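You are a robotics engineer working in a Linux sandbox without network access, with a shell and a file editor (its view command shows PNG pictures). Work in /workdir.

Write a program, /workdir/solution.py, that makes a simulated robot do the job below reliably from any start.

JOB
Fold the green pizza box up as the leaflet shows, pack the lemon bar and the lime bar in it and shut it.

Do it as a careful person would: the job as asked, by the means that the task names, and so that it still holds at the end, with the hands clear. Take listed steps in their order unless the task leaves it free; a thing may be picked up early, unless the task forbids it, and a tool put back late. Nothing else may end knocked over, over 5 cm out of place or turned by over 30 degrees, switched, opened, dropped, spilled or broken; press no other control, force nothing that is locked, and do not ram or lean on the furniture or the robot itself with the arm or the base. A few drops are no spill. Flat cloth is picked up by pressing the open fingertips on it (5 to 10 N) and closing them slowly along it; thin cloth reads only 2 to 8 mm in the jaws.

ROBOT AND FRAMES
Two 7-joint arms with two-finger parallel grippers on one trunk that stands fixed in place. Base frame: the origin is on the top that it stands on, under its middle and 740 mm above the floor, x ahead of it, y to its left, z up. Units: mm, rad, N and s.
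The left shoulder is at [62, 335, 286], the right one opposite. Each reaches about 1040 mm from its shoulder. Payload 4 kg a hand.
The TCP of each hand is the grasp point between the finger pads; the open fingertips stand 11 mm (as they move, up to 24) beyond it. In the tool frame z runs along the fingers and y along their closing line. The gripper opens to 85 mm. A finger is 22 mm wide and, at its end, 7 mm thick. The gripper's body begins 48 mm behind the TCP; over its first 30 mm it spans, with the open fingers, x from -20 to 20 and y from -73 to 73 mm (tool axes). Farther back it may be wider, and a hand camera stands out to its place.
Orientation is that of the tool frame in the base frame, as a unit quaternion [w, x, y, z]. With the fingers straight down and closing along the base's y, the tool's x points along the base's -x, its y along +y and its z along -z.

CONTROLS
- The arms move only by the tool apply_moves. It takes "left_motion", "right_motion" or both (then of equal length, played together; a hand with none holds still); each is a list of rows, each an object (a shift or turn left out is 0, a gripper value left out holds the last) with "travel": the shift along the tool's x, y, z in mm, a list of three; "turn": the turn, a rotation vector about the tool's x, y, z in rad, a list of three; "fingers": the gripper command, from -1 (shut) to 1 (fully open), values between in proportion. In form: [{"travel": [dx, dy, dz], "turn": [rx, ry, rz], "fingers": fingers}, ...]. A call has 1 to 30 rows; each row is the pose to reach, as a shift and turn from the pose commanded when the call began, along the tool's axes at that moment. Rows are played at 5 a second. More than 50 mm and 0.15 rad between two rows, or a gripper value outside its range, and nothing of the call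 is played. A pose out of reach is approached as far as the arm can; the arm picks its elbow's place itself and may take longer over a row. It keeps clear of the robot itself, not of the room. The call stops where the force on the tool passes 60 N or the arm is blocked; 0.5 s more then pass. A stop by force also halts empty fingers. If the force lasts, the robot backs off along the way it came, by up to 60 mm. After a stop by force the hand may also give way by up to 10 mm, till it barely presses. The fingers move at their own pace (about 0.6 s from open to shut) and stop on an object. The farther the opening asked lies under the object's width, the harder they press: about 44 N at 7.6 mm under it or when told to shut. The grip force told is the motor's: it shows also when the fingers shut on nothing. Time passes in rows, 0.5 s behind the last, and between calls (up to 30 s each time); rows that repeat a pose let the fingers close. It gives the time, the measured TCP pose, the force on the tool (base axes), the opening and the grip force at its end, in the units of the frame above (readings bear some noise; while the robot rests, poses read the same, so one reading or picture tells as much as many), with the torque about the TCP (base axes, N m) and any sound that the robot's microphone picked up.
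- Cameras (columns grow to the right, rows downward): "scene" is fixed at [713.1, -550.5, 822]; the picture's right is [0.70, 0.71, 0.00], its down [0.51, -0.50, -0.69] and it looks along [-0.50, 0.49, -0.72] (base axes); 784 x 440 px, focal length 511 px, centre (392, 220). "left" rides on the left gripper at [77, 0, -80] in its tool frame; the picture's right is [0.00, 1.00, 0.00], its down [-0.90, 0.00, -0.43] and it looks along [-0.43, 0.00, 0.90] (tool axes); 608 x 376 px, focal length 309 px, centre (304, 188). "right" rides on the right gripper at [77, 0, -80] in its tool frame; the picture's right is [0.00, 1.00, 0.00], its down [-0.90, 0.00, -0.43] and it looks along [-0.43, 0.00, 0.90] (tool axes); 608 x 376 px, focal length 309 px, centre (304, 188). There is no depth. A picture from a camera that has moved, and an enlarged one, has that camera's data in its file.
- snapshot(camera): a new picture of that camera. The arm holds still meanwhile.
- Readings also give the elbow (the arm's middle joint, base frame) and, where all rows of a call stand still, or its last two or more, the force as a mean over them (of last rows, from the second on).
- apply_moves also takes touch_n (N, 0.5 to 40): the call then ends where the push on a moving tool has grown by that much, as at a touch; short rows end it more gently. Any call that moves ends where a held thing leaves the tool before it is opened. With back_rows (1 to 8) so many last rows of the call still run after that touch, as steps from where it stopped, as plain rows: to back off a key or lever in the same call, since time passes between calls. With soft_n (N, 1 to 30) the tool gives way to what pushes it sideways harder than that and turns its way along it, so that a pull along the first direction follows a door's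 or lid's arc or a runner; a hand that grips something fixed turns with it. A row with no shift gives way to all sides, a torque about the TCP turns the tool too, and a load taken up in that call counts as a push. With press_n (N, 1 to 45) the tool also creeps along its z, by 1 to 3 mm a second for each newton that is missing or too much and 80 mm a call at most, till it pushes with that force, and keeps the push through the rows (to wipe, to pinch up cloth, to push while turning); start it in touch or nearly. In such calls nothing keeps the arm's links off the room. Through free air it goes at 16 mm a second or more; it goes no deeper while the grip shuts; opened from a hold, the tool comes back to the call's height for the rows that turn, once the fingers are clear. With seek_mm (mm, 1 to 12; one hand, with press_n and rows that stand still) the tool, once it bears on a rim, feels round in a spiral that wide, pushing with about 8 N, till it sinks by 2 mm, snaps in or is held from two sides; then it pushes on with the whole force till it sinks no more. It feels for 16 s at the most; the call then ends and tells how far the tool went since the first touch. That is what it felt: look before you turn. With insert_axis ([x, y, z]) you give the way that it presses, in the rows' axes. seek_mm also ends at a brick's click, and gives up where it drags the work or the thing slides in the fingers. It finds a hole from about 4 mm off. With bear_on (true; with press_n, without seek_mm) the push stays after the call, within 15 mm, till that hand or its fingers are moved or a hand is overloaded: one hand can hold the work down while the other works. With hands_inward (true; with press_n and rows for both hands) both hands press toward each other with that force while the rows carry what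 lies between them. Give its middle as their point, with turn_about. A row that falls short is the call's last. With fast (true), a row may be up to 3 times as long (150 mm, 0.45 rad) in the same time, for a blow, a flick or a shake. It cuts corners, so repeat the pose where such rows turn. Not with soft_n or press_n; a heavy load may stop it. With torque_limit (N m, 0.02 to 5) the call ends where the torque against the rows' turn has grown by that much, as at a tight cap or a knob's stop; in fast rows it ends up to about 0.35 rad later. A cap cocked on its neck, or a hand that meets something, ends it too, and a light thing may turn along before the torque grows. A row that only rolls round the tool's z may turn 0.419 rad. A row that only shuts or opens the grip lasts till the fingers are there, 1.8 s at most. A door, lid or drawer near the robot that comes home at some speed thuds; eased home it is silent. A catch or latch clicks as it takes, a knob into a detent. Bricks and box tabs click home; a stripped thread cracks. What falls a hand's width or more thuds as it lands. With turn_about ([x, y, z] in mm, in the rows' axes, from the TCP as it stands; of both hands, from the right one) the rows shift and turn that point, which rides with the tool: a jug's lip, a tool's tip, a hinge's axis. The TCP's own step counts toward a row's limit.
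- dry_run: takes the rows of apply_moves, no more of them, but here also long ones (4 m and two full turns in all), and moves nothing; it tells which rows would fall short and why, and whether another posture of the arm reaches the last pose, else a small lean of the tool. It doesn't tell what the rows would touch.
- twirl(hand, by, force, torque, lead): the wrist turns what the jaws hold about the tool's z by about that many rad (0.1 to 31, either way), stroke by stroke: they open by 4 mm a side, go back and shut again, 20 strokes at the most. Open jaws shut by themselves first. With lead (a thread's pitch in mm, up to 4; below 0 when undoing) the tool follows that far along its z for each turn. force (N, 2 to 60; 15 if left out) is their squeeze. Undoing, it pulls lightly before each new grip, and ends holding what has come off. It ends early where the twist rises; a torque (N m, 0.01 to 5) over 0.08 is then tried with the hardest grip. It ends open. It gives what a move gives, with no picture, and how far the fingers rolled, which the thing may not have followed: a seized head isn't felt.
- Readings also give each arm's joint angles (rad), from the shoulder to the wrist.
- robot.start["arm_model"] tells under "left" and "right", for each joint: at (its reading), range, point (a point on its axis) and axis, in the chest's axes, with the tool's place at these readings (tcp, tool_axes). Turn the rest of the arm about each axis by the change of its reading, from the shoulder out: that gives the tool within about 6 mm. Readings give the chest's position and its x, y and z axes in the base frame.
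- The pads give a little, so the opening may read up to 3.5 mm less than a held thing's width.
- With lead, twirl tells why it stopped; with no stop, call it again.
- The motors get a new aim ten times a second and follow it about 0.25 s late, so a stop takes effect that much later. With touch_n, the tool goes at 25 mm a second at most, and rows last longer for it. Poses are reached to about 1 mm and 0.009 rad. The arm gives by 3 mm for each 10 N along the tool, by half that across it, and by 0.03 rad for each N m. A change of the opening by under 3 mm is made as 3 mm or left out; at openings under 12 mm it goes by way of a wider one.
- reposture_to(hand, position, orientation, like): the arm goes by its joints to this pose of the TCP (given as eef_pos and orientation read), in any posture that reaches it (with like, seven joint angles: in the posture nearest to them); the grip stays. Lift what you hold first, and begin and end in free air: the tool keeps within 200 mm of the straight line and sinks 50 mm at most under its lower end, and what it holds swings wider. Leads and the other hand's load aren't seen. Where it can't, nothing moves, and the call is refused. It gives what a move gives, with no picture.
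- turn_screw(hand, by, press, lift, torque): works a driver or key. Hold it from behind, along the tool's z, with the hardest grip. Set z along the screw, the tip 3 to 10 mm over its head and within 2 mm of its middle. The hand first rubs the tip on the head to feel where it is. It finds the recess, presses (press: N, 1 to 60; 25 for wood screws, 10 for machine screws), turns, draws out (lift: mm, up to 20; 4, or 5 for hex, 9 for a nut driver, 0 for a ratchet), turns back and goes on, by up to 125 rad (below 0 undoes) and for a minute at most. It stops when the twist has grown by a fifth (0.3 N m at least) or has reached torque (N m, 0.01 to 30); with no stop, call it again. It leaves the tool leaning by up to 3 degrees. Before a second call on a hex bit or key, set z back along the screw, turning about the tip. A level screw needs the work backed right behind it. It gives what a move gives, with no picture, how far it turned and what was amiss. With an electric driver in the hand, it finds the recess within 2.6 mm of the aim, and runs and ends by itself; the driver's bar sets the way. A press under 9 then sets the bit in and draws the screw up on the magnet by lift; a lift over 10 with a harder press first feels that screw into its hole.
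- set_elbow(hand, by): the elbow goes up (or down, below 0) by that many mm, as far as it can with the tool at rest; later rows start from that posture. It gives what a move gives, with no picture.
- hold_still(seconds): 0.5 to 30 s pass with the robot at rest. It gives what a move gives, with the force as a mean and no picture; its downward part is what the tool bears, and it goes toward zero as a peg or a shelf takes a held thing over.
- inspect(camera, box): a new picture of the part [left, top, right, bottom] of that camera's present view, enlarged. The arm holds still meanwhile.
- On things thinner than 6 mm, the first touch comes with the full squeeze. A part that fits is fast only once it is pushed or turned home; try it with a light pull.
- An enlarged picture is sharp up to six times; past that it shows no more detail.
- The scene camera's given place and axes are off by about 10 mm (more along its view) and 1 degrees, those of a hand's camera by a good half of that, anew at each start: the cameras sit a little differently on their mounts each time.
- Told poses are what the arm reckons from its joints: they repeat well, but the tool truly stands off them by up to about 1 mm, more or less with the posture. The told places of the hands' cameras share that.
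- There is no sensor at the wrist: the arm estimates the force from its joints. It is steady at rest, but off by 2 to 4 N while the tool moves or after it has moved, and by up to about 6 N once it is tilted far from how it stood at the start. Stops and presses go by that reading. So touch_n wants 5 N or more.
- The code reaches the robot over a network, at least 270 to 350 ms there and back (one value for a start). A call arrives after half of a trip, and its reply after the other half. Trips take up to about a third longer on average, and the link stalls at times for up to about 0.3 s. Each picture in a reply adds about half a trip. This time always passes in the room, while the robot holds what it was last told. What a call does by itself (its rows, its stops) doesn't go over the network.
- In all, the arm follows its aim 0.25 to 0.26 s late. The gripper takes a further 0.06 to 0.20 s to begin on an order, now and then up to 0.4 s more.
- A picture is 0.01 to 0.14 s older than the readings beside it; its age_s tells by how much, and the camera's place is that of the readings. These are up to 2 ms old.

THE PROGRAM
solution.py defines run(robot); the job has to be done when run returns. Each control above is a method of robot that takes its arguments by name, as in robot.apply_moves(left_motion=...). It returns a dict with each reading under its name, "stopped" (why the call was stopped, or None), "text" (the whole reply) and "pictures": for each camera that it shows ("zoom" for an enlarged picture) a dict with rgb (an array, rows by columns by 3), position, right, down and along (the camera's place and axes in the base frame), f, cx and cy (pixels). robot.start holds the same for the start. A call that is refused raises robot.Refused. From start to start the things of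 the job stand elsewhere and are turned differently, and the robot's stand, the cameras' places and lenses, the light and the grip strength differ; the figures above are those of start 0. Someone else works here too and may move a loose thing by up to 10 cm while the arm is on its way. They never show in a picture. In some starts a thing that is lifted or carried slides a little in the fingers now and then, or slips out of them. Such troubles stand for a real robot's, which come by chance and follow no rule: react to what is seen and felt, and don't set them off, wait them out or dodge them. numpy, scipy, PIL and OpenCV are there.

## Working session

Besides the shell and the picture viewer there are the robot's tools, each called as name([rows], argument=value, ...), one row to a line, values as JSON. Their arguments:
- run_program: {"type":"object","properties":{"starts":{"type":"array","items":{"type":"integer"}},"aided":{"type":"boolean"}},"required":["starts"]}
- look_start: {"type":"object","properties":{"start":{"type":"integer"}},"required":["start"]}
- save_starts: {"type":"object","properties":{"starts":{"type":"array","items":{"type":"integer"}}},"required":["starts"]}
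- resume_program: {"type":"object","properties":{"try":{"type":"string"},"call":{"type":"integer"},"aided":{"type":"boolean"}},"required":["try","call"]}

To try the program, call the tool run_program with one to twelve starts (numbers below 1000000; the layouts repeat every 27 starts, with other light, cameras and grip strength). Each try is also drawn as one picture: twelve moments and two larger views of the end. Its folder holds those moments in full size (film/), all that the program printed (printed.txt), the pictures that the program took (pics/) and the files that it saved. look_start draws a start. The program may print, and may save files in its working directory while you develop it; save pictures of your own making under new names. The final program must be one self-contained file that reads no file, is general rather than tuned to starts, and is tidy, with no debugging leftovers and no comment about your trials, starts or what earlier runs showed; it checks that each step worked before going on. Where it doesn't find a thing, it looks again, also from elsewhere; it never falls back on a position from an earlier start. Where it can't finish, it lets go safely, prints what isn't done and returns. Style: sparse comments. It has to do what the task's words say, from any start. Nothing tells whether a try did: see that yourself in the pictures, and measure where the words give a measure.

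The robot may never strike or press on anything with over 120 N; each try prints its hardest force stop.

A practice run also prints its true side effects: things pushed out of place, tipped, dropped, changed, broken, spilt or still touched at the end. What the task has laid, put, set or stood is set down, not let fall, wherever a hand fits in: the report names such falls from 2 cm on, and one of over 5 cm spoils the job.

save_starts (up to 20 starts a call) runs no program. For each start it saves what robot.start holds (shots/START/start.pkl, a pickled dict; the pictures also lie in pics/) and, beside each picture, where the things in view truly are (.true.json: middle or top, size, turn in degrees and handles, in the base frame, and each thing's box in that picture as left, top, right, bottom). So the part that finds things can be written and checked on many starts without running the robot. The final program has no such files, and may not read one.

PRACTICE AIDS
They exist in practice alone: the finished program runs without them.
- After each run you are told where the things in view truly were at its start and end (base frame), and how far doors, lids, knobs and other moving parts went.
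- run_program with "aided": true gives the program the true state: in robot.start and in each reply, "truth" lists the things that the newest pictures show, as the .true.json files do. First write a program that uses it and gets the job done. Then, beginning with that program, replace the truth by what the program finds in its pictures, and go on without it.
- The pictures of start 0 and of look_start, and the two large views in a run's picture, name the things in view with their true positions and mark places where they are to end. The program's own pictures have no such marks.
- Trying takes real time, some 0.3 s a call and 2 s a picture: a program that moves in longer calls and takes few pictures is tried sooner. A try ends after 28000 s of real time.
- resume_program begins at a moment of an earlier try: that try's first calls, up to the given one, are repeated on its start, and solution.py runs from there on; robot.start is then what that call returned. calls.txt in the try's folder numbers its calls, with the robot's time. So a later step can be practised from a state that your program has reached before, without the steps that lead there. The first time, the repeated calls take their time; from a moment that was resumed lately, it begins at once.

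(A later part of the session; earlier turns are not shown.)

```bash
cd /workdir && cat src/a_geom.py | head -c 29000
```

```text
"""Folds the green pizza box, packs the lemon bar and the lime bar in it and shuts it."""
import collections
import contextlib
import functools
import itertools
import re
from typing import NamedTuple

import cv2
import numpy as np
from scipy import linalg, ndimage, optimize
from scipy.spatial import cKDTree
from scipy.spatial.transform import Rotation

HANDS = ("left", "right")
SIDE = {"left": 1, "right": -1}
OTHER = {"left": "right", "right": "left"}
UP = np.array([0.0, 0.0, 1.0])


class Trouble(Exception):
    pass


class NoWay(Trouble):
    pass


class DeadEnd(Trouble):
    pass


# ---------------------------------------------------------------- geometry (mm, degrees)

def sin(a):
    return np.sin(np.radians(a))


def cos(a):
    return np.cos(np.radians(a))


def first(items):
    return items[0]


def angle_of(x, y):
    return np.degrees(np.arctan2(y, x))


def wrap(a, period=360):
    return (a + period / 2) % period - period / 2


def norm(v):
    return np.sqrt(np.einsum("...i,...i->...", v, v))


def turn(v):
    return Rotation.from_rotvec(np.radians(np.reshape(v, (-1, 3)))).as_matrix().reshape(np.shape(v) + (3,))


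def turn_of(R):
    return np.degrees(Rotation.from_matrix(R).as_rotvec())


def yaw(a):
    return turn(np.multiply.outer(a, UP))


def tool(heading, lean=(0, 0)):
    """Fingers down, camera toward the heading, wrist leaning toward the vector lean."""
    return turn(np.asarray(lean, float) @ [[0, 1, 0], [-1, 0, 0]]) @ yaw(heading) @ np.diag([1.0, -1.0, -1.0])


def stance(R):
    """Heading and lean of tool orientations."""
    back = -R[..., 2]
    x = R[..., 0] - (back + UP) * (R[..., 2, 0] / (1 + back[..., 2]))[..., None]
    flat = norm(back[..., :2]) + 1e-9
    return angle_of(x[..., 0], x[..., 1]), back[..., :2] * (angle_of(back[..., 2], flat) / flat)[..., None]


class Pose(NamedTuple):
    p: np.ndarray
    R: np.ndarray
    w: float = 0.0

    def raised(self, dz):
        return self._replace(p=self.p + dz * UP)

    def opened(self, w):
        return self._replace(w=w)

    def placed(self, spot):
        """From the frame of a thing at spot (x, y, yaw) into the base frame."""
        return Pose(place(self.p, spot), yaw(spot[2]) @ self.R, self.w)

    def mirrored(self, sx):
        M = np.diag([sx, 1, 1])
        return Pose(M @ self.p, M @ self.R @ np.diag([1, sx, 1]), self.w)


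def place(points, spot):
    return np.asarray(points, float) @ yaw(spot[2]).T + [spot[0], spot[1], 0]


def place_all(points, spots):
    moved = points.reshape(-1, 3) @ yaw(spots[:, 2]).swapaxes(1, 2) + (spots * [1, 1, 0])[:, None]
    return moved.reshape(len(spots), *points.shape)


def unplace(points, spot):
    return (np.asarray(points, float) - [spot[0], spot[1], 0]) @ yaw(spot[2])


def between(poses, step, twist=8.0):
    """Rows that lead in straight lines from the first pose through the others."""
    rows = []
    for a, b in zip(poses, poses[1:]):
        d = turn_of(a.R.T @ b.R)
        n = max(1, int(np.ceil(max(norm(b.p - a.p) / step, norm(d) / twist) - 1e-6)))
        rows += [Pose(a.p + (b.p - a.p) * k / n, a.R @ turn(d * k / n), b.w) for k in range(1, n + 1)]
    return rows


# ---------------------------------------------------------------- the robot's shape

UPPER_ARM, FOREARM, WRIST = 420.8, 314.4, 309.5
LENS = np.array([77.0, 0.0, -80.0])
LENS_TILT = 25.6


def shoulder(hand):
    return np.array([62.0, 335.0 * SIDE[hand], 286.0])


def tip_reach(w):
    return np.sqrt(57.5 ** 2 - (w / 2 - 5.5) ** 2) - 33


def tip_at(x, y, z, R, edge=0.0, w=0.0):
    """Pose with the fingertip (or its edge along the tool's x) over x, y and its lowest corner at height z."""
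    t = tip_reach(w)
    corners = np.array([[a, b, t] for a in (-11, 11) for b in (-w / 2 - 6.5, w / 2 + 6.5)]) @ R.T
    p = np.array([x, y, 0.0]) - R @ [edge, 0, t]
    p[2] = z - corners[:, 2].min()
    return Pose(p, R, w)


def lens_at(point, heading):
    """Pose with the hand camera at point, looking straight down."""
    R = tool(heading) @ turn([0, LENS_TILT, 0])
    return Pose(np.asarray(point, float) - R @ LENS, R)


def hand_balls(w):
    """Balls (x, y, z, radius) that fill the hand, in the tool frame; the first four are the pads."""
    t, half = tip_reach(w), w / 2
    paired = [(0, half + 1, t - 11, 11), (0, half + 4, t - 27, 12), (0, half + 9, t - 49, 19),
              (0, 27 + 0.6 * half, -43, 19), (0, 44 + 0.24 * half, -63, 19), (-33, 14, -105, 24), (54, 28, -161, 21)]
    single = [(0, 0, -58, 20), (78, 0, -91, 20), (52, 0, -105, 14), (54, 0, -161, 21), (0, 0, -104, 42)]
    single += [(0, 0, z, 45) for z in range(-135, -311, -35)]
    return np.array([(x, s * y, z, r) for x, y, z, r in paired for s in (-1, 1)] + single, float)


def balls_of(poses):
    """Centres (pose, ball, xyz) and radii of the hand's balls."""
    return np.array([hand_balls(q.w)[:, :3] @ q.R.T + q.p for q in poses]), hand_balls(0)[:, 3]


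def arm_shape(hand, p, R):
    """Elbow and wrist with the elbow up, the roll of the last joint, and the slack to the arm's limits."""
    wrist = p - WRIST * R[..., 2]
    d = wrist - shoulder(hand)
    far, out, bearing = norm(d), norm(d[..., :2]), angle_of(d[..., 0], d[..., 1])
    bend = np.clip((UPPER_ARM ** 2 + far ** 2 - FOREARM ** 2) / (2 * UPPER_ARM * far), -1, 1)
    rise = angle_of(out, d[..., 2]) + np.degrees(np.arccos(bend))
    elbow = shoulder(hand) + UPPER_ARM * np.stack([cos(rise) * cos(bearing), cos(rise) * sin(bearing), sin(rise)], -1)
    nod = np.degrees(np.arccos(np.clip(((wrist - elbow) * R[..., 2]).sum(-1) / FOREARM, -1, 1)))
    roll = wrap(stance(R)[0] - bearing)
    slack = np.minimum.reduce([far - 245, 725 - far, out - 90, 2 * (112 - nod), 168 - abs(roll), 2 * (168 - abs(bearing))])
    return elbow, wrist, roll, slack


def cramped(hand, p, R):
    """Whether the upper arm is upright or tipped back; on the way there the arm may twist into another posture."""
    elbow, wrist = (point[..., :2] - shoulder(hand)[:2] for point in arm_shape(hand, p, R)[:2])
    return (elbow * wrist).sum(-1) < 40 * norm(wrist)


def arm_balls(hand, elbow, wrist):
    top = shoulder(hand)
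    centres = [top + (elbow - top) * k for k in (0.37, 0.58, 0.79, 1.0)] + [elbow + (wrist - elbow) * k for k in (0.25, 0.5, 0.75, 1.0)]
    return np.stack(centres, -2), np.full(8, 55.0)


def joints_for(hand, pose):
    elbow, wrist, roll, _ = arm_shape(hand, pose.p, pose.R)
    d = wrist - shoulder(hand)
    bearing = angle_of(d[0], d[1])
    out = np.array([cos(bearing), sin(bearing), 0])
    slopes = [angle_of(v[2], v @ out) % 360 for v in (elbow - shoulder(hand), wrist - elbow, pose.R[:, 2])]
    slopes[0] = wrap(slopes[0])
    return np.radians([-SIDE[hand] * bearing, slopes[0], 0, slopes[1] - slopes[0], 0, slopes[2] - slopes[1], -SIDE[hand] * roll])


def ball_gap(a, ra, b, rb):
    return (norm(a[..., :, None, :] - b[..., None, :, :]) - ra[:, None] - rb).min((-1, -2))


def trunk_gap(P):
    """Distance from points to the mast and the arms' columns."""
    x, y, z = P[..., 0], abs(P[..., 1]), P[..., 2]
    foot = np.hypot(np.maximum(np.hypot(x + 5, y) - 48, 0), np.maximum(z - 120, 0))
    bracket = norm(np.maximum(np.stack([abs(x + 30) - 100, y - 25, abs(z - 83) - 13], -1), 0))
    k = np.clip((-0.29 * (x + 5) + 0.957 * (z - 95)), 0, 900)
    pole = norm(np.stack([x + 5 + 0.29 * k, y, z - 95 - 0.957 * k], -1)) - 30
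    column = np.hypot(np.hypot(x - 60, y - 330), np.maximum(z - 286, 0)) - np.interp(z, [200, 250], [47, 58])
    return np.minimum.reduce([foot, bracket, pole, column])


# ---------------------------------------------------------------- the box
# Box frame: origin under the middle of the floor, y toward the lid. Outlines are those of the flat blank.

CARD = 3.0
SIDE_X, END_Y, WALL, LID_X, LID_LENGTH, FLAP = 76.5, 81.5, 51.0, 72.0, 152.5, 43.0
FLAP_Y = END_Y + WALL + LID_LENGTH
BAR = np.array([109.0, 49.0, 19.0])


def both_halves(half):
    return [(-x, y) for x, y in half[::-1]] + half


def panel_table():
    """name: (parent, outline); the hinge is the outline's closing edge."""
    table = {
        "floor": (None, [(-76.5, -81.5), (76.5, -81.5), (76.5, 81.5), (-76.5, 81.5)]),
        "front": ("floor", both_halves([(77, -132.5), (77, -81.5)])),
        "rim": ("front", both_halves([(73, -139.8), (73, -132.5)])),
        "inner": ("rim", both_halves([(25, -188), (27, -191.2), (57, -191.2), (59, -188), (71, -188), (73, -139.8)])),
        "back": ("floor", both_halves([(76.5, 132.5), (76.5, 81.5)])),
        "lid": ("back", both_halves([(72, 285), (72, 132.5)])),
        "flap": ("lid", both_halves([(56, 328), (67.5, 285)])),
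    }
    for sx in (-1, 1):
        table["side", sx] = ("floor", [(sx * x, y) for x, y in [(76.5, -78), (127.5, -78), (127.5, 78), (76.5, 78)]])
        wing = [(72, 139), (90, 147), (104, 161), (112, 175), (115, 187), (115, 263), (72, 279)]
        table["wing", sx] = ("lid", [(sx * x, y) for x, y in wing])
        for sy in (-1, 1):
            ear = [(79.5, 78), (79.5, 137), (115.5, 137), (125.5, 117), (125.5, 78)]
            table["ear", sx, sy] = (("side", sx), [(sx * x, sy * y) for x, y in ear])
    return {name: (parent, np.array([(x, y, CARD / 2) for x, y in outline])) for name, (parent, outline) in table.items()}


PANELS = panel_table()


def folded(angles):
    """name: (R, t) that takes the flat panel to its place in the box frame."""
    moves = {"floor": (np.eye(3), np.zeros(3))}
    for name, (parent, outline) in PANELS.items():
        if parent:
            axis = (outline[-1] - outline[0]) / norm(outline[-1] - outline[0])
            axis *= np.sign(np.cross(axis, outline.mean(0) - outline[0])[2])
            R = turn(axis * angles.get(name, 0))
            Rp, tp = moves[parent]
            moves[name] = (Rp @ R, Rp @ (outline[0] - R @ outline[0]) + tp)
    return moves


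def inside(outline, P):
    a, b = outline[:, :2], np.roll(outline[:, :2], -1, 0)
    x, y = P[..., 0, None], P[..., 1, None]
    spans = (a[:, 1] > y) != (b[:, 1] > y)
    return (spans & (x < a[:, 0] + (y - a[:, 1]) * (b[:, 0] - a[:, 0]) / (b[:, 1] - a[:, 1] + 1e-9))).sum(-1) % 2 == 1


def along_edge(a, b, step, ends=0.0):
    n = max(1, int(round(norm(b - a) / step)))
    return a + (b - a) * (np.arange(n)[:, None] + ends) / n


def box_points(angles, step=12.0, names=None, filled=True):
    points = []
    for name, (R, t) in folded(angles).items():
        if names is None or name in names:
            outline = PANELS[name][1]
            flat = [along_edge(a, b, step) for a, b in zip(outline, np.roll(outline, -1, 0))]
            if filled:
                lo, hi = outline.min(0), outline.max(0)
                grid = np.mgrid[lo[0] + step / 2:hi[0]:step, lo[1] + step / 2:hi[1]:step, CARD / 2:CARD:CARD].reshape(3, -1).T
                flat.append(grid[inside(outline, grid)])
            points.append(np.vstack(flat) @ R.T + t)
    return np.vstack(points)
```

```bash
cd /workdir && cat src/b_vision.py | head -c 29500
```

```text
# ---------------------------------------------------------------- seeing

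AREA = (-320, -800, 720, 960)


def robot_balls(reading, poses):
    balls = [(-5, 0, 25, 56), (-5, 0, 70, 45)] + [(x, 0, 83, 36) for x in range(-110, 51, 20)]
    balls += [(-5 - 0.29 * k, 0, 95 + 0.957 * k, 34) for k in range(0, 600, 25)]
    for h in HANDS:
        balls += [(60, 330 * SIDE[h], z, 54) for z in range(10, 290, 25)]
        hand = hand_balls(poses[h].w)
        balls += np.c_[hand[:, :3] @ poses[h].R.T + poses[h].p, hand[:, 3] + 3].tolist()
        chain = [shoulder(h), np.array(reading[h + "_elbow"], float), poses[h].p - WRIST * poses[h].R[:, 2]]
        balls += [(*c, 66) for a, b in zip(chain, chain[1:]) for c in along_edge(a, b, 30)]
    return np.array(balls, float)


class View:
    """A picture from a hand's camera; error is a shift and a turn in its axes, and balls give the robot, which hides a part of it."""

    def __init__(self, picture, hand, error, balls):
        self.told = np.array(picture["position"], float), np.array([picture[k] for k in ("right", "down", "along")], float)
        self.f, self.centre = picture["f"], np.array([picture["cx"], picture["cy"]]) - 0.5
        self.hand, self.error = hand, error
        self.rgb = cv2.GaussianBlur(np.asarray(picture["rgb"], np.float32), (0, 0), 0.7)
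        r, g, b = np.moveaxis(self.rgb + 4, -1, 0)
        self.green = (g - r) / (g + r)
        self.card = (self.green > 0.13) & (g > 0.97 * b) & (b > 0.75 * r) & (g > 16)
        hue = cv2.cvtColor(self.rgb / 255, cv2.COLOR_RGB2HSV)[..., 0]
        yellowish = (g - b > 12 + 0.07 * g) & (g > 45)
        self.bar = {"lemon": yellowish & (hue > 40) & (hue < 61), "lime": yellowish & (hue > 59) & (hue < 102)}
        self.glare = (g > 225) & (g - b < 30)
        self.open = np.ones(g.shape, np.uint8)
        eye, axes = self.frame()
        ring = np.linspace(0, 360, 16, endpoint=False)
        for centre, radius in zip((balls[:, :3] - eye) @ axes.T, balls[:, 3]):
            far = norm(centre)
            if far > radius + 8 and centre[2] > 0:
                u = np.cross(centre, [0.6, 0.8, 0.01])
                u, v = u / norm(u), np.cross(centre / far, u / norm(u))
                rim = centre + np.multiply.outer(cos(ring), u) * radius * 1.05 + np.multiply.outer(sin(ring), v) * radius * 1.05
                uv = self.centre + self.f * rim[:, :2] / np.maximum(rim[:, 2:], 0.1 * far)
                cv2.fillConvexPoly(self.open, np.round(uv).astype(np.int32), 0)
        self.face = np.clip((self.green - 0.01) / 0.16, 0, 1) * (b > 0.7 * r)
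        unprinted = cv2.morphologyEx(self.face, cv2.MORPH_CLOSE, np.ones((9, 9)))
        self.greenness = (2 * unprinted - 1) * self.open * ~(self.bar["lemon"] | self.bar["lime"])

    def frame(self):
        eye, axes = self.told
        return eye + self.error[:3] @ axes, turn(self.error[3:]) @ axes

    def project(self, P):
        eye, axes = self.frame()
        d = (P - eye) @ axes.T
        return self.centre + self.f * d[..., :2] / np.maximum(d[..., 2:], 10)

    def ground(self, uv, z=0.0):
        eye, axes = self.frame()
        rays = np.c_[(uv - self.centre) / self.f, np.ones(len(uv))] @ axes
        return eye + rays * ((z - eye[2]) / np.minimum(rays[:, 2:], -1e-3))

    def read(self, image, uv, smooth=False):
        """Values of an image at pixel places; 0 outside."""
        if smooth:
            return ndimage.map_coordinates(image, [uv[..., 1], uv[..., 0]], order=1)
        u, v = np.moveaxis(np.round(np.clip(uv, -2, 4000)).astype(int), -1, 0)
        within = (u >= 0) & (v >= 0) & (u < image.shape[1]) & (v < image.shape[0])
        return image[v * within, u * within] * within.reshape(within.shape + (1,) * (image.ndim - 2))


def covered(eye, P, moves):
    """Whether a panel stands between the eye and each point, in the box frame."""
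    hit = np.zeros(len(P), bool)
    for name, (R, t) in moves.items():
        a, b = (eye - t) @ R, (P - t) @ R
        k = (CARD / 2 - a[2]) / (b[:, 2] - a[2] + 1e-9)
        hit |= (k > 0) & ((1 - k) * norm(b - a) > 5) & inside(PANELS[name][1], a + (b - a) * k[:, None])
    return hit


class Rims:
    """The panels' edges in short pieces: middle, half of the piece, and the direction out of the panel."""

    def __init__(self):
        rows = []
        for i, (name, (parent, outline)) in enumerate(PANELS.items()):
            hinges = [o[[0, -1]] for of, o in PANELS.values() if of == name] + [outline[[0, -1]]] * bool(parent)
            for a, b in zip(outline, np.roll(outline, -1, 0)):
                out = np.cross((b - a) / norm(b - a), UP)
                out = -out if inside(outline, (a + b) / 2 + 0.3 * out) else out
                middles = along_edge(a, b, 7, 0.5)
                for p in middles:
                    hinge = any(norm(p - c) + norm(p - d) < norm(c - d) + 0.05 for c, d in hinges)
                    rows.append((i, hinge, *p, *(b - a) / len(middles) / 2, *out))
        rows = np.array(rows)
        self.panel, self.cut = rows[:, 0].astype(int), rows[:, 1] == 0
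        self.p, self.half, self.out = rows[:, 2:5], rows[:, 5:8], rows[:, 8:]

    def posed(self, moves):
        R, t = (np.array([moves[name][k] for name in PANELS])[self.panel] for k in (0, 1))
        p, half, out = (np.einsum("nij,nj->ni", R, v) for v in (self.p, self.half, self.out))
        return p + t, half, out, R[:, :, 2]


RIMS = Rims()


class Sketch:
    """The model as a view would show it: its faces are green, its cut edges are not."""

    def __init__(self, view, spot, angles):
        moves, eye = folded(angles), unplace(view.frame()[0], spot)
        p, half, out, face = RIMS.posed(moves)
        corners = p[:, None] + np.stack([-half, half, half, -half], 1) + CARD / 2 * np.stack([face, face, -face, -face], 1)
        pieces = np.round(((view.project(place(corners, spot)) + 0.25) * 16).clip(-1e5, 1e5)).astype(np.int32)
        self.view, self.showing = view, ~covered(eye, p + out, moves)
        image = np.zeros(np.multiply(view.open.shape, 2), np.uint8)
        for i, corner in itertools.product(range(len(PANELS)), (0, 3)):
            cv2.fillPoly(image, [pieces[RIMS.panel == i, corner].copy()], 255, shift=3)
        for chosen, value in (~RIMS.cut, 255), (RIMS.cut & self.showing & (((eye - p) * out).sum(1) > 0), 0):
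            for piece in pieces[chosen]:
                cv2.fillConvexPoly(image, piece, value, shift=3)
        self.image = cv2.GaussianBlur(cv2.resize(image, view.open.shape[::-1], interpolation=cv2.INTER_AREA), (0, 0), 1) / np.float32(255)
        self.uv, ends = (view.project(place(q, spot)) for q in (p, p + half))
        self.along = (ends - self.uv) / np.maximum(norm(ends - self.uv), 1e-6)[:, None]
        self.scale = np.maximum(view.f / norm(p - eye), 1)
        self.showing &= norm(np.cross(half, p - eye)) > 1.2 * norm(p - eye)

    def marks(self, reach):
        """Slides the drawn edges across the picture, by up to reach mm: pieces found, their pixels and normals, pieces tried."""
        view, n = self.view, int(2 * reach)
        normal = self.along[:, ::-1] * [1, -1] * self.scale[:, None]
        line = self.uv[:, None] + np.arange(-n - 9, n + 10)[:, None] / 2 * normal[:, None]
        tried = np.flatnonzero(self.showing & view.read(view.open, line[:, n:-n:6]).all(1))
        drawn = view.read(self.image, line[tried, n:-n], True)
        edgy = np.ptp(drawn[:, 4:-4], axis=1) > 0.5
        tried, drawn = tried[edgy], drawn[edgy]
        seen = np.mean([view.read(view.face, line[tried] + k * self.along[tried, None], True) for k in (-1.5, 0, 1.5)], 0)
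        seen = np.lib.stride_tricks.sliding_window_view(np.where(view.read(view.open, line[tried]), seen, 3), 19, axis=1)
        misfit = ((seen - drawn[:, None]) ** 2).mean(2) / drawn.var(1)[:, None] + 0.1 * np.linspace(-1, 1, 2 * n + 1) ** 2
        k = misfit[:, 1:-1].argmin(1) + 1
        a, b, c = (misfit[np.arange(len(k)), k + d] for d in (-1, 0, 1))
        found = (b < 0.6) & (b <= np.minimum(a, c))
        offset = (k - n + 0.5 * (a - c) / np.maximum(a - 2 * b + c, 1e-6))[found] / 2
        at = tried[found]
        return at, self.uv[at] + offset[:, None] * normal[at], normal[at] / self.scale[at, None] ** 2, tried

    def likeness(self):
        found, *_, tried = self.marks(3)
        return 1.6 * len(found) - 0.6 * len(tried) + (self.image * self.view.greenness).sum() / 400


class Mounts:
    """How the two hand cameras truly sit, as a shift and a turn of each, and how well that is known."""

    def __init__(self):
        self.errors, self.trust = np.zeros((2, 6)), np.diag(np.tile([5, 5, 7, 0.5, 0.5, 0.5], 2) ** -2.0)

    def learn(self, fit):
        self.errors, self.trust = fit.mounts, fit.trust


class Fit(NamedTuple):
    spot: np.ndarray
    angles: dict
    errors: np.ndarray
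    mounts: np.ndarray
    trust: np.ndarray
    share: float
    doubt: float
    blur: dict

    def mend(self, views):
        for view, error in zip(views, self.errors):
            view.error = error


def fit_box(views, mounts, spot, angles, watch=(), reaches=(6, 4, 3)):
    """Draws the model's edges onto those in the pictures. Besides its place and hinges, the cameras' mounts and
    each view's own small error are free; the views are left mended."""
    loose = [name for name in PANELS if name in watch or abs(angles.get(name, 0)) > 4]
    start = np.r_[spot, [angles.get(name, 0) for name in loose], mounts.errors.ravel(), np.zeros(6 * len(views))]
    prior = linalg.block_diag(np.diag(np.r_[60, 60, 20, [20 if name in watch else 2 for name in loose]] ** -2.0), mounts.trust,
                              np.diag(np.tile([1, 1, 1, 0.2, 0.2, 0.2], len(views)) ** -2.0))
    n, x = 3 + len(loose), start.copy()
    share_out = np.kron(np.c_[np.eye(2)[[HANDS.index(v.hand) for v in views]], np.eye(len(views))], np.eye(6))
    shape = lambda x: {**angles, **dict(zip(loose, x[3:n]))}
    points = lambda x: place(RIMS.posed(folded(shape(x)))[0], x[:3])

    def set_errors():
        for v, error in zip(views, (share_out @ x[n:]).reshape(-1, 6)):
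            v.error = error

    set_errors()
    for reach in reaches:
        marks, P = [Sketch(v, x[:3], shape(x)).marks(reach) for v in views], points(x)
        moves, J = np.stack([(points(x[:n] + d) - P) / 0.01 for d in 0.01 * np.eye(n)], -1), []
        for k, (v, (i, _, normal, _)) in enumerate(zip(views, marks)):
            eye, axes = v.frame()
            d = (P[i] - eye) @ axes.T
            slope = np.c_[normal, -(normal * d[:, :2]).sum(1) / d[:, 2]] * v.f / d[:, 2:]
            J.append(np.c_[np.einsum("ni,nij->nj", slope @ axes, moves[i]), np.c_[-slope, np.radians(np.cross(d, slope))] @ share_out[6 * k:6 * k + 6]])
        J, x0 = np.vstack(J), x
        miss = miss0 = np.concatenate([((v.project(P[i]) - uv) * normal).sum(1) for v, (i, uv, normal, _) in zip(views, marks)])
        for width in reach, reach / 2, reach / 3, reach / 3:
            weight = 1 / (1 + (miss / width) ** 2) ** 2 / 2
            H = J.T @ (J * weight[:, None]) + prior
            x = x - np.linalg.solve(H, J.T @ (weight * miss) + prior @ (x - start))
            miss = miss0 + J @ (x - x0)
        set_errors()
    spread = np.linalg.inv(H)
    sigma, share = np.sqrt(np.diag(spread)), (abs(miss) < 1.2).sum() / max(sum(len(m[3]) for m in marks), 20)
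    return Fit(x[:3], shape(x), np.array([v.error for v in views]), x[n:n + 12].reshape(2, 6), np.linalg.inv(spread[n:n + 12, n:n + 12]),
               share, norm(sigma[:3] * [1, 1, 2]), dict(zip(loose, sigma[3:n])))


def likeness(views, spot, angles):
    return sum(Sketch(v, spot, angles).likeness() for v in views)


def study(views, mounts, spot, guesses, watch):
    """The likeliest fit: from each guess, the watched hinges are swept in turn through their ranges."""
    fits = []
    for angles in guesses:
        there = fit_box(views, mounts, spot, angles, watch, (14, 9, 5)).spot
        score = likeness(views, there, angles)
        for name, (low, high) in watch.items():
            trials = [{**angles, name: a} for a in np.arange(low, high, 4.0)]
            score, angles = max([(score + 3, angles)] + [(likeness(views, there, trial), trial) for trial in trials], key=first)
        fit = fit_box(views, mounts, there, angles, watch)
        fits.append((likeness(views, fit.spot, fit.angles) - 3 * len(fits), fit))
    fit = max(fits, key=first)[1]
    fit.mend(views)
    return fit


def search_box(views, spot, angles):
    """The place round spot where the model covers the most green."""
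    points = box_points(angles, 28)
    evidence = [cv2.blur(v.greenness, (5, 5)) for v in views]
    for shifts, turns in (np.arange(-140, 141, 14), np.arange(-42, 43, 6)), (np.arange(-12, 13, 3), np.arange(-4.5, 5, 1.5)):
        spots = spot + np.array(list(itertools.product(shifts, shifts, turns)), float)
        P = place_all(points, spots).astype(np.float32)
        score = sum(v.read(e, v.project(P)).mean(1) for v, e in zip(views, evidence))
        spot = spots[score.argmax()]
    return spot


def ground_cells(z, cell):
    return np.mgrid[AREA[0]:AREA[2]:cell, AREA[1]:AREA[3]:cell, z:z + 1].transpose(1, 2, 0, 3)[:, :, :, 0].astype(float)


def evidence(views, mask, points):
    """From -1 to 1: how many of the views that see each point find it in their mask."""
    seen, hits = (sum(v.read(v.open * k(v), v.project(points)).astype(float) for v in views) for k in (lambda v: 1, mask))
    return (2 * hits - seen) / np.maximum(seen, 1)


def best_match(signs, cells, shape, size, turns):
    """Score and spot where a shape covers the most signs and leaves the fewest around it; cells out of sight are 0."""
    cell = norm(cells[0, 1] - cells[0, 0])
    n = int(size / cell)
    grid = np.moveaxis(np.mgrid[-n:n + 1, -n:n + 1, 0:1][..., 0] * cell, 0, -1)
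    matches = []
    for a in turns:
        within = shape(grid @ yaw(a))
        kernel = 2.0 * within - ndimage.binary_dilation(within, iterations=3)
        score, seen = (cv2.filter2D(f(signs), -1, f(kernel) / abs(kernel).sum(), borderType=cv2.BORDER_CONSTANT) for f in (np.array, np.abs))
        k = np.unravel_index(score.argmax(), score.shape)
        matches.append((score[k], score[k] / max(seen[k], 0.7), np.r_[cells[k][:2], a]))
    return max(matches, key=first)[1:]


def find_blank(views):
    cells = ground_cells(CARD, 8)
    shape = lambda P: np.any([inside(outline, P) for _, outline in PANELS.values()], 0)
    score, spot = best_match(evidence(views, lambda v: v.card, cells), cells, shape, 360, range(-180, 180, 4))
    return spot if score > 0.5 else None


def bar_points(step=12.0):
    nx, ny = (int(np.ceil(size / step)) + 1 for size in BAR[:2])
    return np.mgrid[-0.5:0.5:nx * 1j, -0.5:0.5:ny * 1j, 1:2].reshape(3, -1).T * BAR


def in_sight(view, P, spot, angles):
    hidden = covered(unplace(view.frame()[0], spot), unplace(P.reshape(-1, 3), spot), folded(angles))
    return view.read(view.open * ~view.glare, view.project(P)) * ~hidden.reshape(P.shape[:-1])


def find_bar(views, name, box, near=None):
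    """Spot of a bar that lies flat, its long side along x, or None. box gives the spot and the angles of what may hide it."""
    shape = lambda P: (abs(P[..., :2]) < BAR[:2] / 2).all(-1)
    cells = ground_cells(BAR[2], 4)
    if near is not None:
        cells = cells[abs(cells[:, 0, 0] - near[0]) < 190][:, abs(cells[0, :, 1] - near[1]) < 190]
    votes = [in_sight(v, cells, *box) * (v.read(v.bar[name], v.project(cells)) - 0.3) for v in views]
    score, spot = best_match(np.sign(np.sum(votes, 0)), cells, shape, 76, range(-90, 90, 6))
    if score < 0.65:
        return None
    floor = bar_floor(spot, box[0])
    patch = np.mgrid[-70:70.1:2, -40:40.1:2, floor + 7:floor + 19:11].reshape(3, -1).T
    ramp = np.clip((BAR[:2] / 2 - abs(patch[:, :2])).min(-1) / 3, -1, 1)
    images = [cv2.blur(np.float32(v.open * (2.0 * v.bar[name] + v.glare - 1)), (3, 3)) for v in views]
    weights = [ramp * in_sight(v, place(patch, spot), *box) / norm(v.frame()[0] - [*spot[:2], 0]) ** 2 * 1e5 for v in views]
    miss = lambda s: -sum(v.read(image, v.project(place(patch, s)), True) @ w for v, image, w in zip(views, images, weights))
    simplex = spot + 3 * np.eye(4, 3)
    return optimize.minimize(miss, spot, method="Nelder-Mead", options={"initial_simplex": simplex, "xatol": 0.2, "fatol": 1}).x


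def bar_floor(bar, box):
    return CARD if (abs(unplace([*bar[:2], 0], box)[:2]) < END_Y).all() else 0


class Room:
    """The table top and the free space over it, from what the pictures show to be bare."""
    CELL, TOP = 8, 320

    def __init__(self, views, box, bars):
        cells = ground_cells(0, self.CELL)
        blank = np.any([inside(outline, unplace(cells, box)) for _, outline in PANELS.values()], 0)
        ring = ndimage.binary_dilation(blank, iterations=7) & ~ndimage.binary_dilation(blank, iterations=2)
        levels = np.arange(0, self.TOP, self.CELL)
        voxels = (cells[:, :, None] + np.multiply.outer(levels, UP)).astype(np.float32)
        free, wood = np.zeros(voxels.shape[:3], bool), []
        for v in views:
            same = [(w, w.project(cells[ring])) for w in views if w.hand == v.hand]
            usual = np.median(np.vstack([w.read(w.rgb, uv)[w.read(w.open, uv) > 0] for w, uv in same]), 0) + 4
            red = cv2.blur(v.green, (5, 5)) * (usual[1] + usual[0]) / (usual[1] - usual[0])
            things = np.zeros_like(v.open)
            for P in [place(o, box) for _, o in PANELS.values()] + [place(np.r_[bar_points(), bar_points() * [1, 1, 0]], s) for s in bars]:
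                cv2.fillConvexPoly(things, cv2.convexHull(np.round(v.project(P).clip(-4000, 4000)).astype(np.int32)), 1)
            things = cv2.dilate(things, np.ones((13, 13), np.uint8)) > 0
            bare = (red > 0.33) & (red < 1.9) | things & ndimage.binary_dilation(v.card | v.bar["lemon"] | v.bar["lime"], iterations=9)
            bare = ndimage.binary_opening(bare & (v.open > 0), iterations=3)
            free |= v.read(bare, v.project(voxels))
            woodiness = np.where(things, 1, red - 0.5 * np.log((v.rgb[..., 1] + 4) / usual[1]))
            wood.append(np.where(v.read(bare, v.project(cells)), v.read(woodiness, v.project(cells)), np.nan))
        self.table = self.table_edges(np.ma.masked_invalid(wood).mean(0), cells, np.array([box, *bars])[:, :2])
        free[:, :, 0] |= blank | (trunk_gap(cells + 80 * UP) < 45)
        height = np.where(free.any(2), levels[free.argmax(2)], self.TOP)
        self.build(np.where(self.support(cells) > 0, ndimage.grey_opening(height, 3), ndimage.grey_opening(height, 9)))

    def build(self, height):
        cells, levels = ground_cells(0, self.CELL), np.arange(0, 800, self.CELL)
        self.height, self.shunned = height, collections.Counter()
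        self.field = (ndimage.distance_transform_edt(levels >= height[..., None]).astype(np.float32) - 0.5) * self.CELL
        self.flat = self.field[:, :, :1].copy()
        for k, z in enumerate(levels):
            self.field[:, :, k] = np.minimum(self.field[:, :, k], trunk_gap(cells + z * UP))

    @staticmethod
    def table_edges(wood, cells, known):
        """Lowest and highest x and y of the table: where the wood first ends beyond the things that lie on it."""
        edges = np.zeros((2, 2))
        for axis, (lo, hi) in enumerate([(-420, 420), (-60, 240)]):
            places, across = np.moveaxis(cells, axis, 0)[:, 0, axis], np.moveaxis(cells, axis, 0)[0, :, 1 - axis]
            profile = np.ma.median(np.moveaxis(wood, axis, 0)[:, (across > lo) & (across < hi)], 1).filled(0)
            for end, sign in enumerate((-1, 1)):
                out, level = sign * places[::sign], profile[::sign]
                drop = np.convolve(level, [-0.5, -0.5, 0, 0.5, 0.5], "same")
                peaks = (drop > 0.2) & (drop == ndimage.maximum_filter1d(drop, 5)) & (out > (sign * known[:, axis]).max() + 20)
                edges[end, axis] = sign * (out[peaks][0] if peaks.any() else out[-1])
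        return edges

    def gap(self, P, flat=False):
        """Distance from points to the nearest standing thing; flat card passes under the robot's own feet."""
        field = self.flat if flat else self.field
        index = np.rint((P - [AREA[0], AREA[1], 0]) / self.CELL).astype(np.int32)
        return field.ravel()[np.ravel_multi_index(np.moveaxis(index, -1, 0), field.shape, mode="clip")]

    def support(self, P):
        """How far points lie inside the table's edges."""
        return np.minimum(P[..., :2] - self.table[0], self.table[1] - P[..., :2]).min(-1)
```

```bash
cd /workdir && cat src/c_arms.py | head -c 29500
```

```text
# ---------------------------------------------------------------- moving the arms

def evened(rows):
    n = max(map(len, rows.values()))
    return {h: r + r[-1:] * (n - len(r)) for h, r in rows.items()}


class Arms:
    def __init__(self, robot):
        self.robot, self.last = robot, robot.start
        self.aim = {h: self.pose(h) for h in HANDS}
        self.heard = ""

    def pose(self, hand):
        w, x, y, z = self.last[hand + "_orientation"]
        return Pose(np.array(self.last[hand + "_eef_pos"], float), Rotation.from_quat([x, y, z, w]).as_matrix(), min(85, self.width(hand)))

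    def width(self, hand):
        return self.last[hand + "_gripper_width"]

    def force(self, hand):
        return np.array(self.last[hand + "_contact_force"], float)

    def settle(self, hands):
        for h in hands:
            self.aim[h] = self.pose(h).opened(self.aim[h].w)

    def take(self, reply):
        self.last = reply
        self.heard += " ".join(line for line in reply["text"].split("\n") if line.startswith("heard"))

    def motion(self, rows):
        def row(a, b):
            return {"travel": ((b.p - a.p) @ a.R).tolist(), "turn": np.radians(turn_of(a.R.T @ b.R)).tolist(),
                    "fingers": float(np.clip(b.w / 42.5 - 1, -1, 1))}
        return {h + "_motion": [row(self.aim[h], q) for q in r[:30]] for h, r in rows.items()}

    def rehearse(self, rows):
        if "short by" in self.robot.dry_run(**self.motion(evened(rows)))["text"]:
            raise Trouble("a pose would be out of reach")

    def play(self, rows, carrying=False, **options):
        """Plays rows of poses; gives why it stopped early, or None."""
        rows = evened(rows)
        left = max(map(len, rows.values()))
        for _ in range(left // 30 + 12):
            self.take(self.robot.apply_moves(**self.motion(rows), **options))
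            why = self.last["stopped"]
            row = re.search(r"row (\d+)", why or "")
            done = int(row.group(1)) if row else min(30, left)
            for h, r in rows.items():
                self.aim[h] = r[done - 1]
            if "out of reach" in self.last["text"]:
                self.settle(rows)
                raise Trouble("a pose was out of reach")
            lead = dict.fromkeys(rows, [])
            if why:
                self.settle(HANDS)
                if "held thing" not in why or carrying:
                    return why
                lead = evened({h: between([self.aim[h], r[done - 1]], 30) for h, r in rows.items()})
            rows = {h: lead[h] + r[done:] for h, r in rows.items()}
            left = max(map(len, rows.values()))
            if not left:
                return None
        return "stopped too often"

    def must(self, ways, step=30, carrying=False):
        """Straight lines through each hand's poses, at step mm a row."""
        why = self.play({h: between([self.aim[h], *way], step) for h, way in ways.items()}, carrying)
        if why:
            raise Trouble(why)

    def rise(self, hands, height):
        if hands:
            self.must({h: [self.aim[h].raised(max(height - self.aim[h].p[2], 20))] for h in hands}, 35)
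            self.settle(hands)

    def grip(self, hand, w):
        self.play({hand: [self.aim[hand].opened(w)] * 3})

    def squeeze(self, hand, width):
        """Closes on something soft just enough to lift it, since a deeper stroke dents it; tells whether it is held."""
        for depth in 2.7, 2.7, 3.2, 3.7, 4.5, 5.5, 7:
            self.grip(hand, width + 2)
            self.grip(hand, width - depth)
            if self.holds(hand, 0.6):
                return True
        return False

    def holds(self, hand, force=0.25):
        return self.last[hand + "_gripper_force"] > force

    def bear_on(self, hand, force):
        down = (-UP @ self.aim[hand].R).tolist()
        self.play({hand: [self.aim[hand]] * 5}, press_n=force, bear_on=True, insert_axis=down)
        self.settle([hand])

    def wait(self, seconds):
        self.take(self.robot.hold_still(seconds=seconds))

    def reposture(self, hand, pose):
        x, y, z, w = Rotation.from_matrix(pose.R).as_quat().tolist()
        self.take(self.robot.reposture_to(hand=hand, position=pose.p.tolist(), orientation=[w, x, y, z],
                                          like=joints_for(hand, pose).tolist()))
        self.aim[hand] = pose.opened(self.aim[hand].w)
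        if self.last["stopped"]:
            self.settle(HANDS)
            raise Trouble(self.last["stopped"])

    def twisted(self, hand):
        stray = wrap(np.degrees(self.last[hand + "_joint angles"] - joints_for(hand, self.aim[hand])))
        return abs(stray[2]) > 62 or abs(stray[4]) > 100

    def mend_elbow(self, hand):
        if norm(arm_shape(hand, *self.aim[hand][:2])[0] - self.last[hand + "_elbow"]) > 110:
            self.take(self.robot.set_elbow(hand=hand, by=300))
            self.settle([hand])
```

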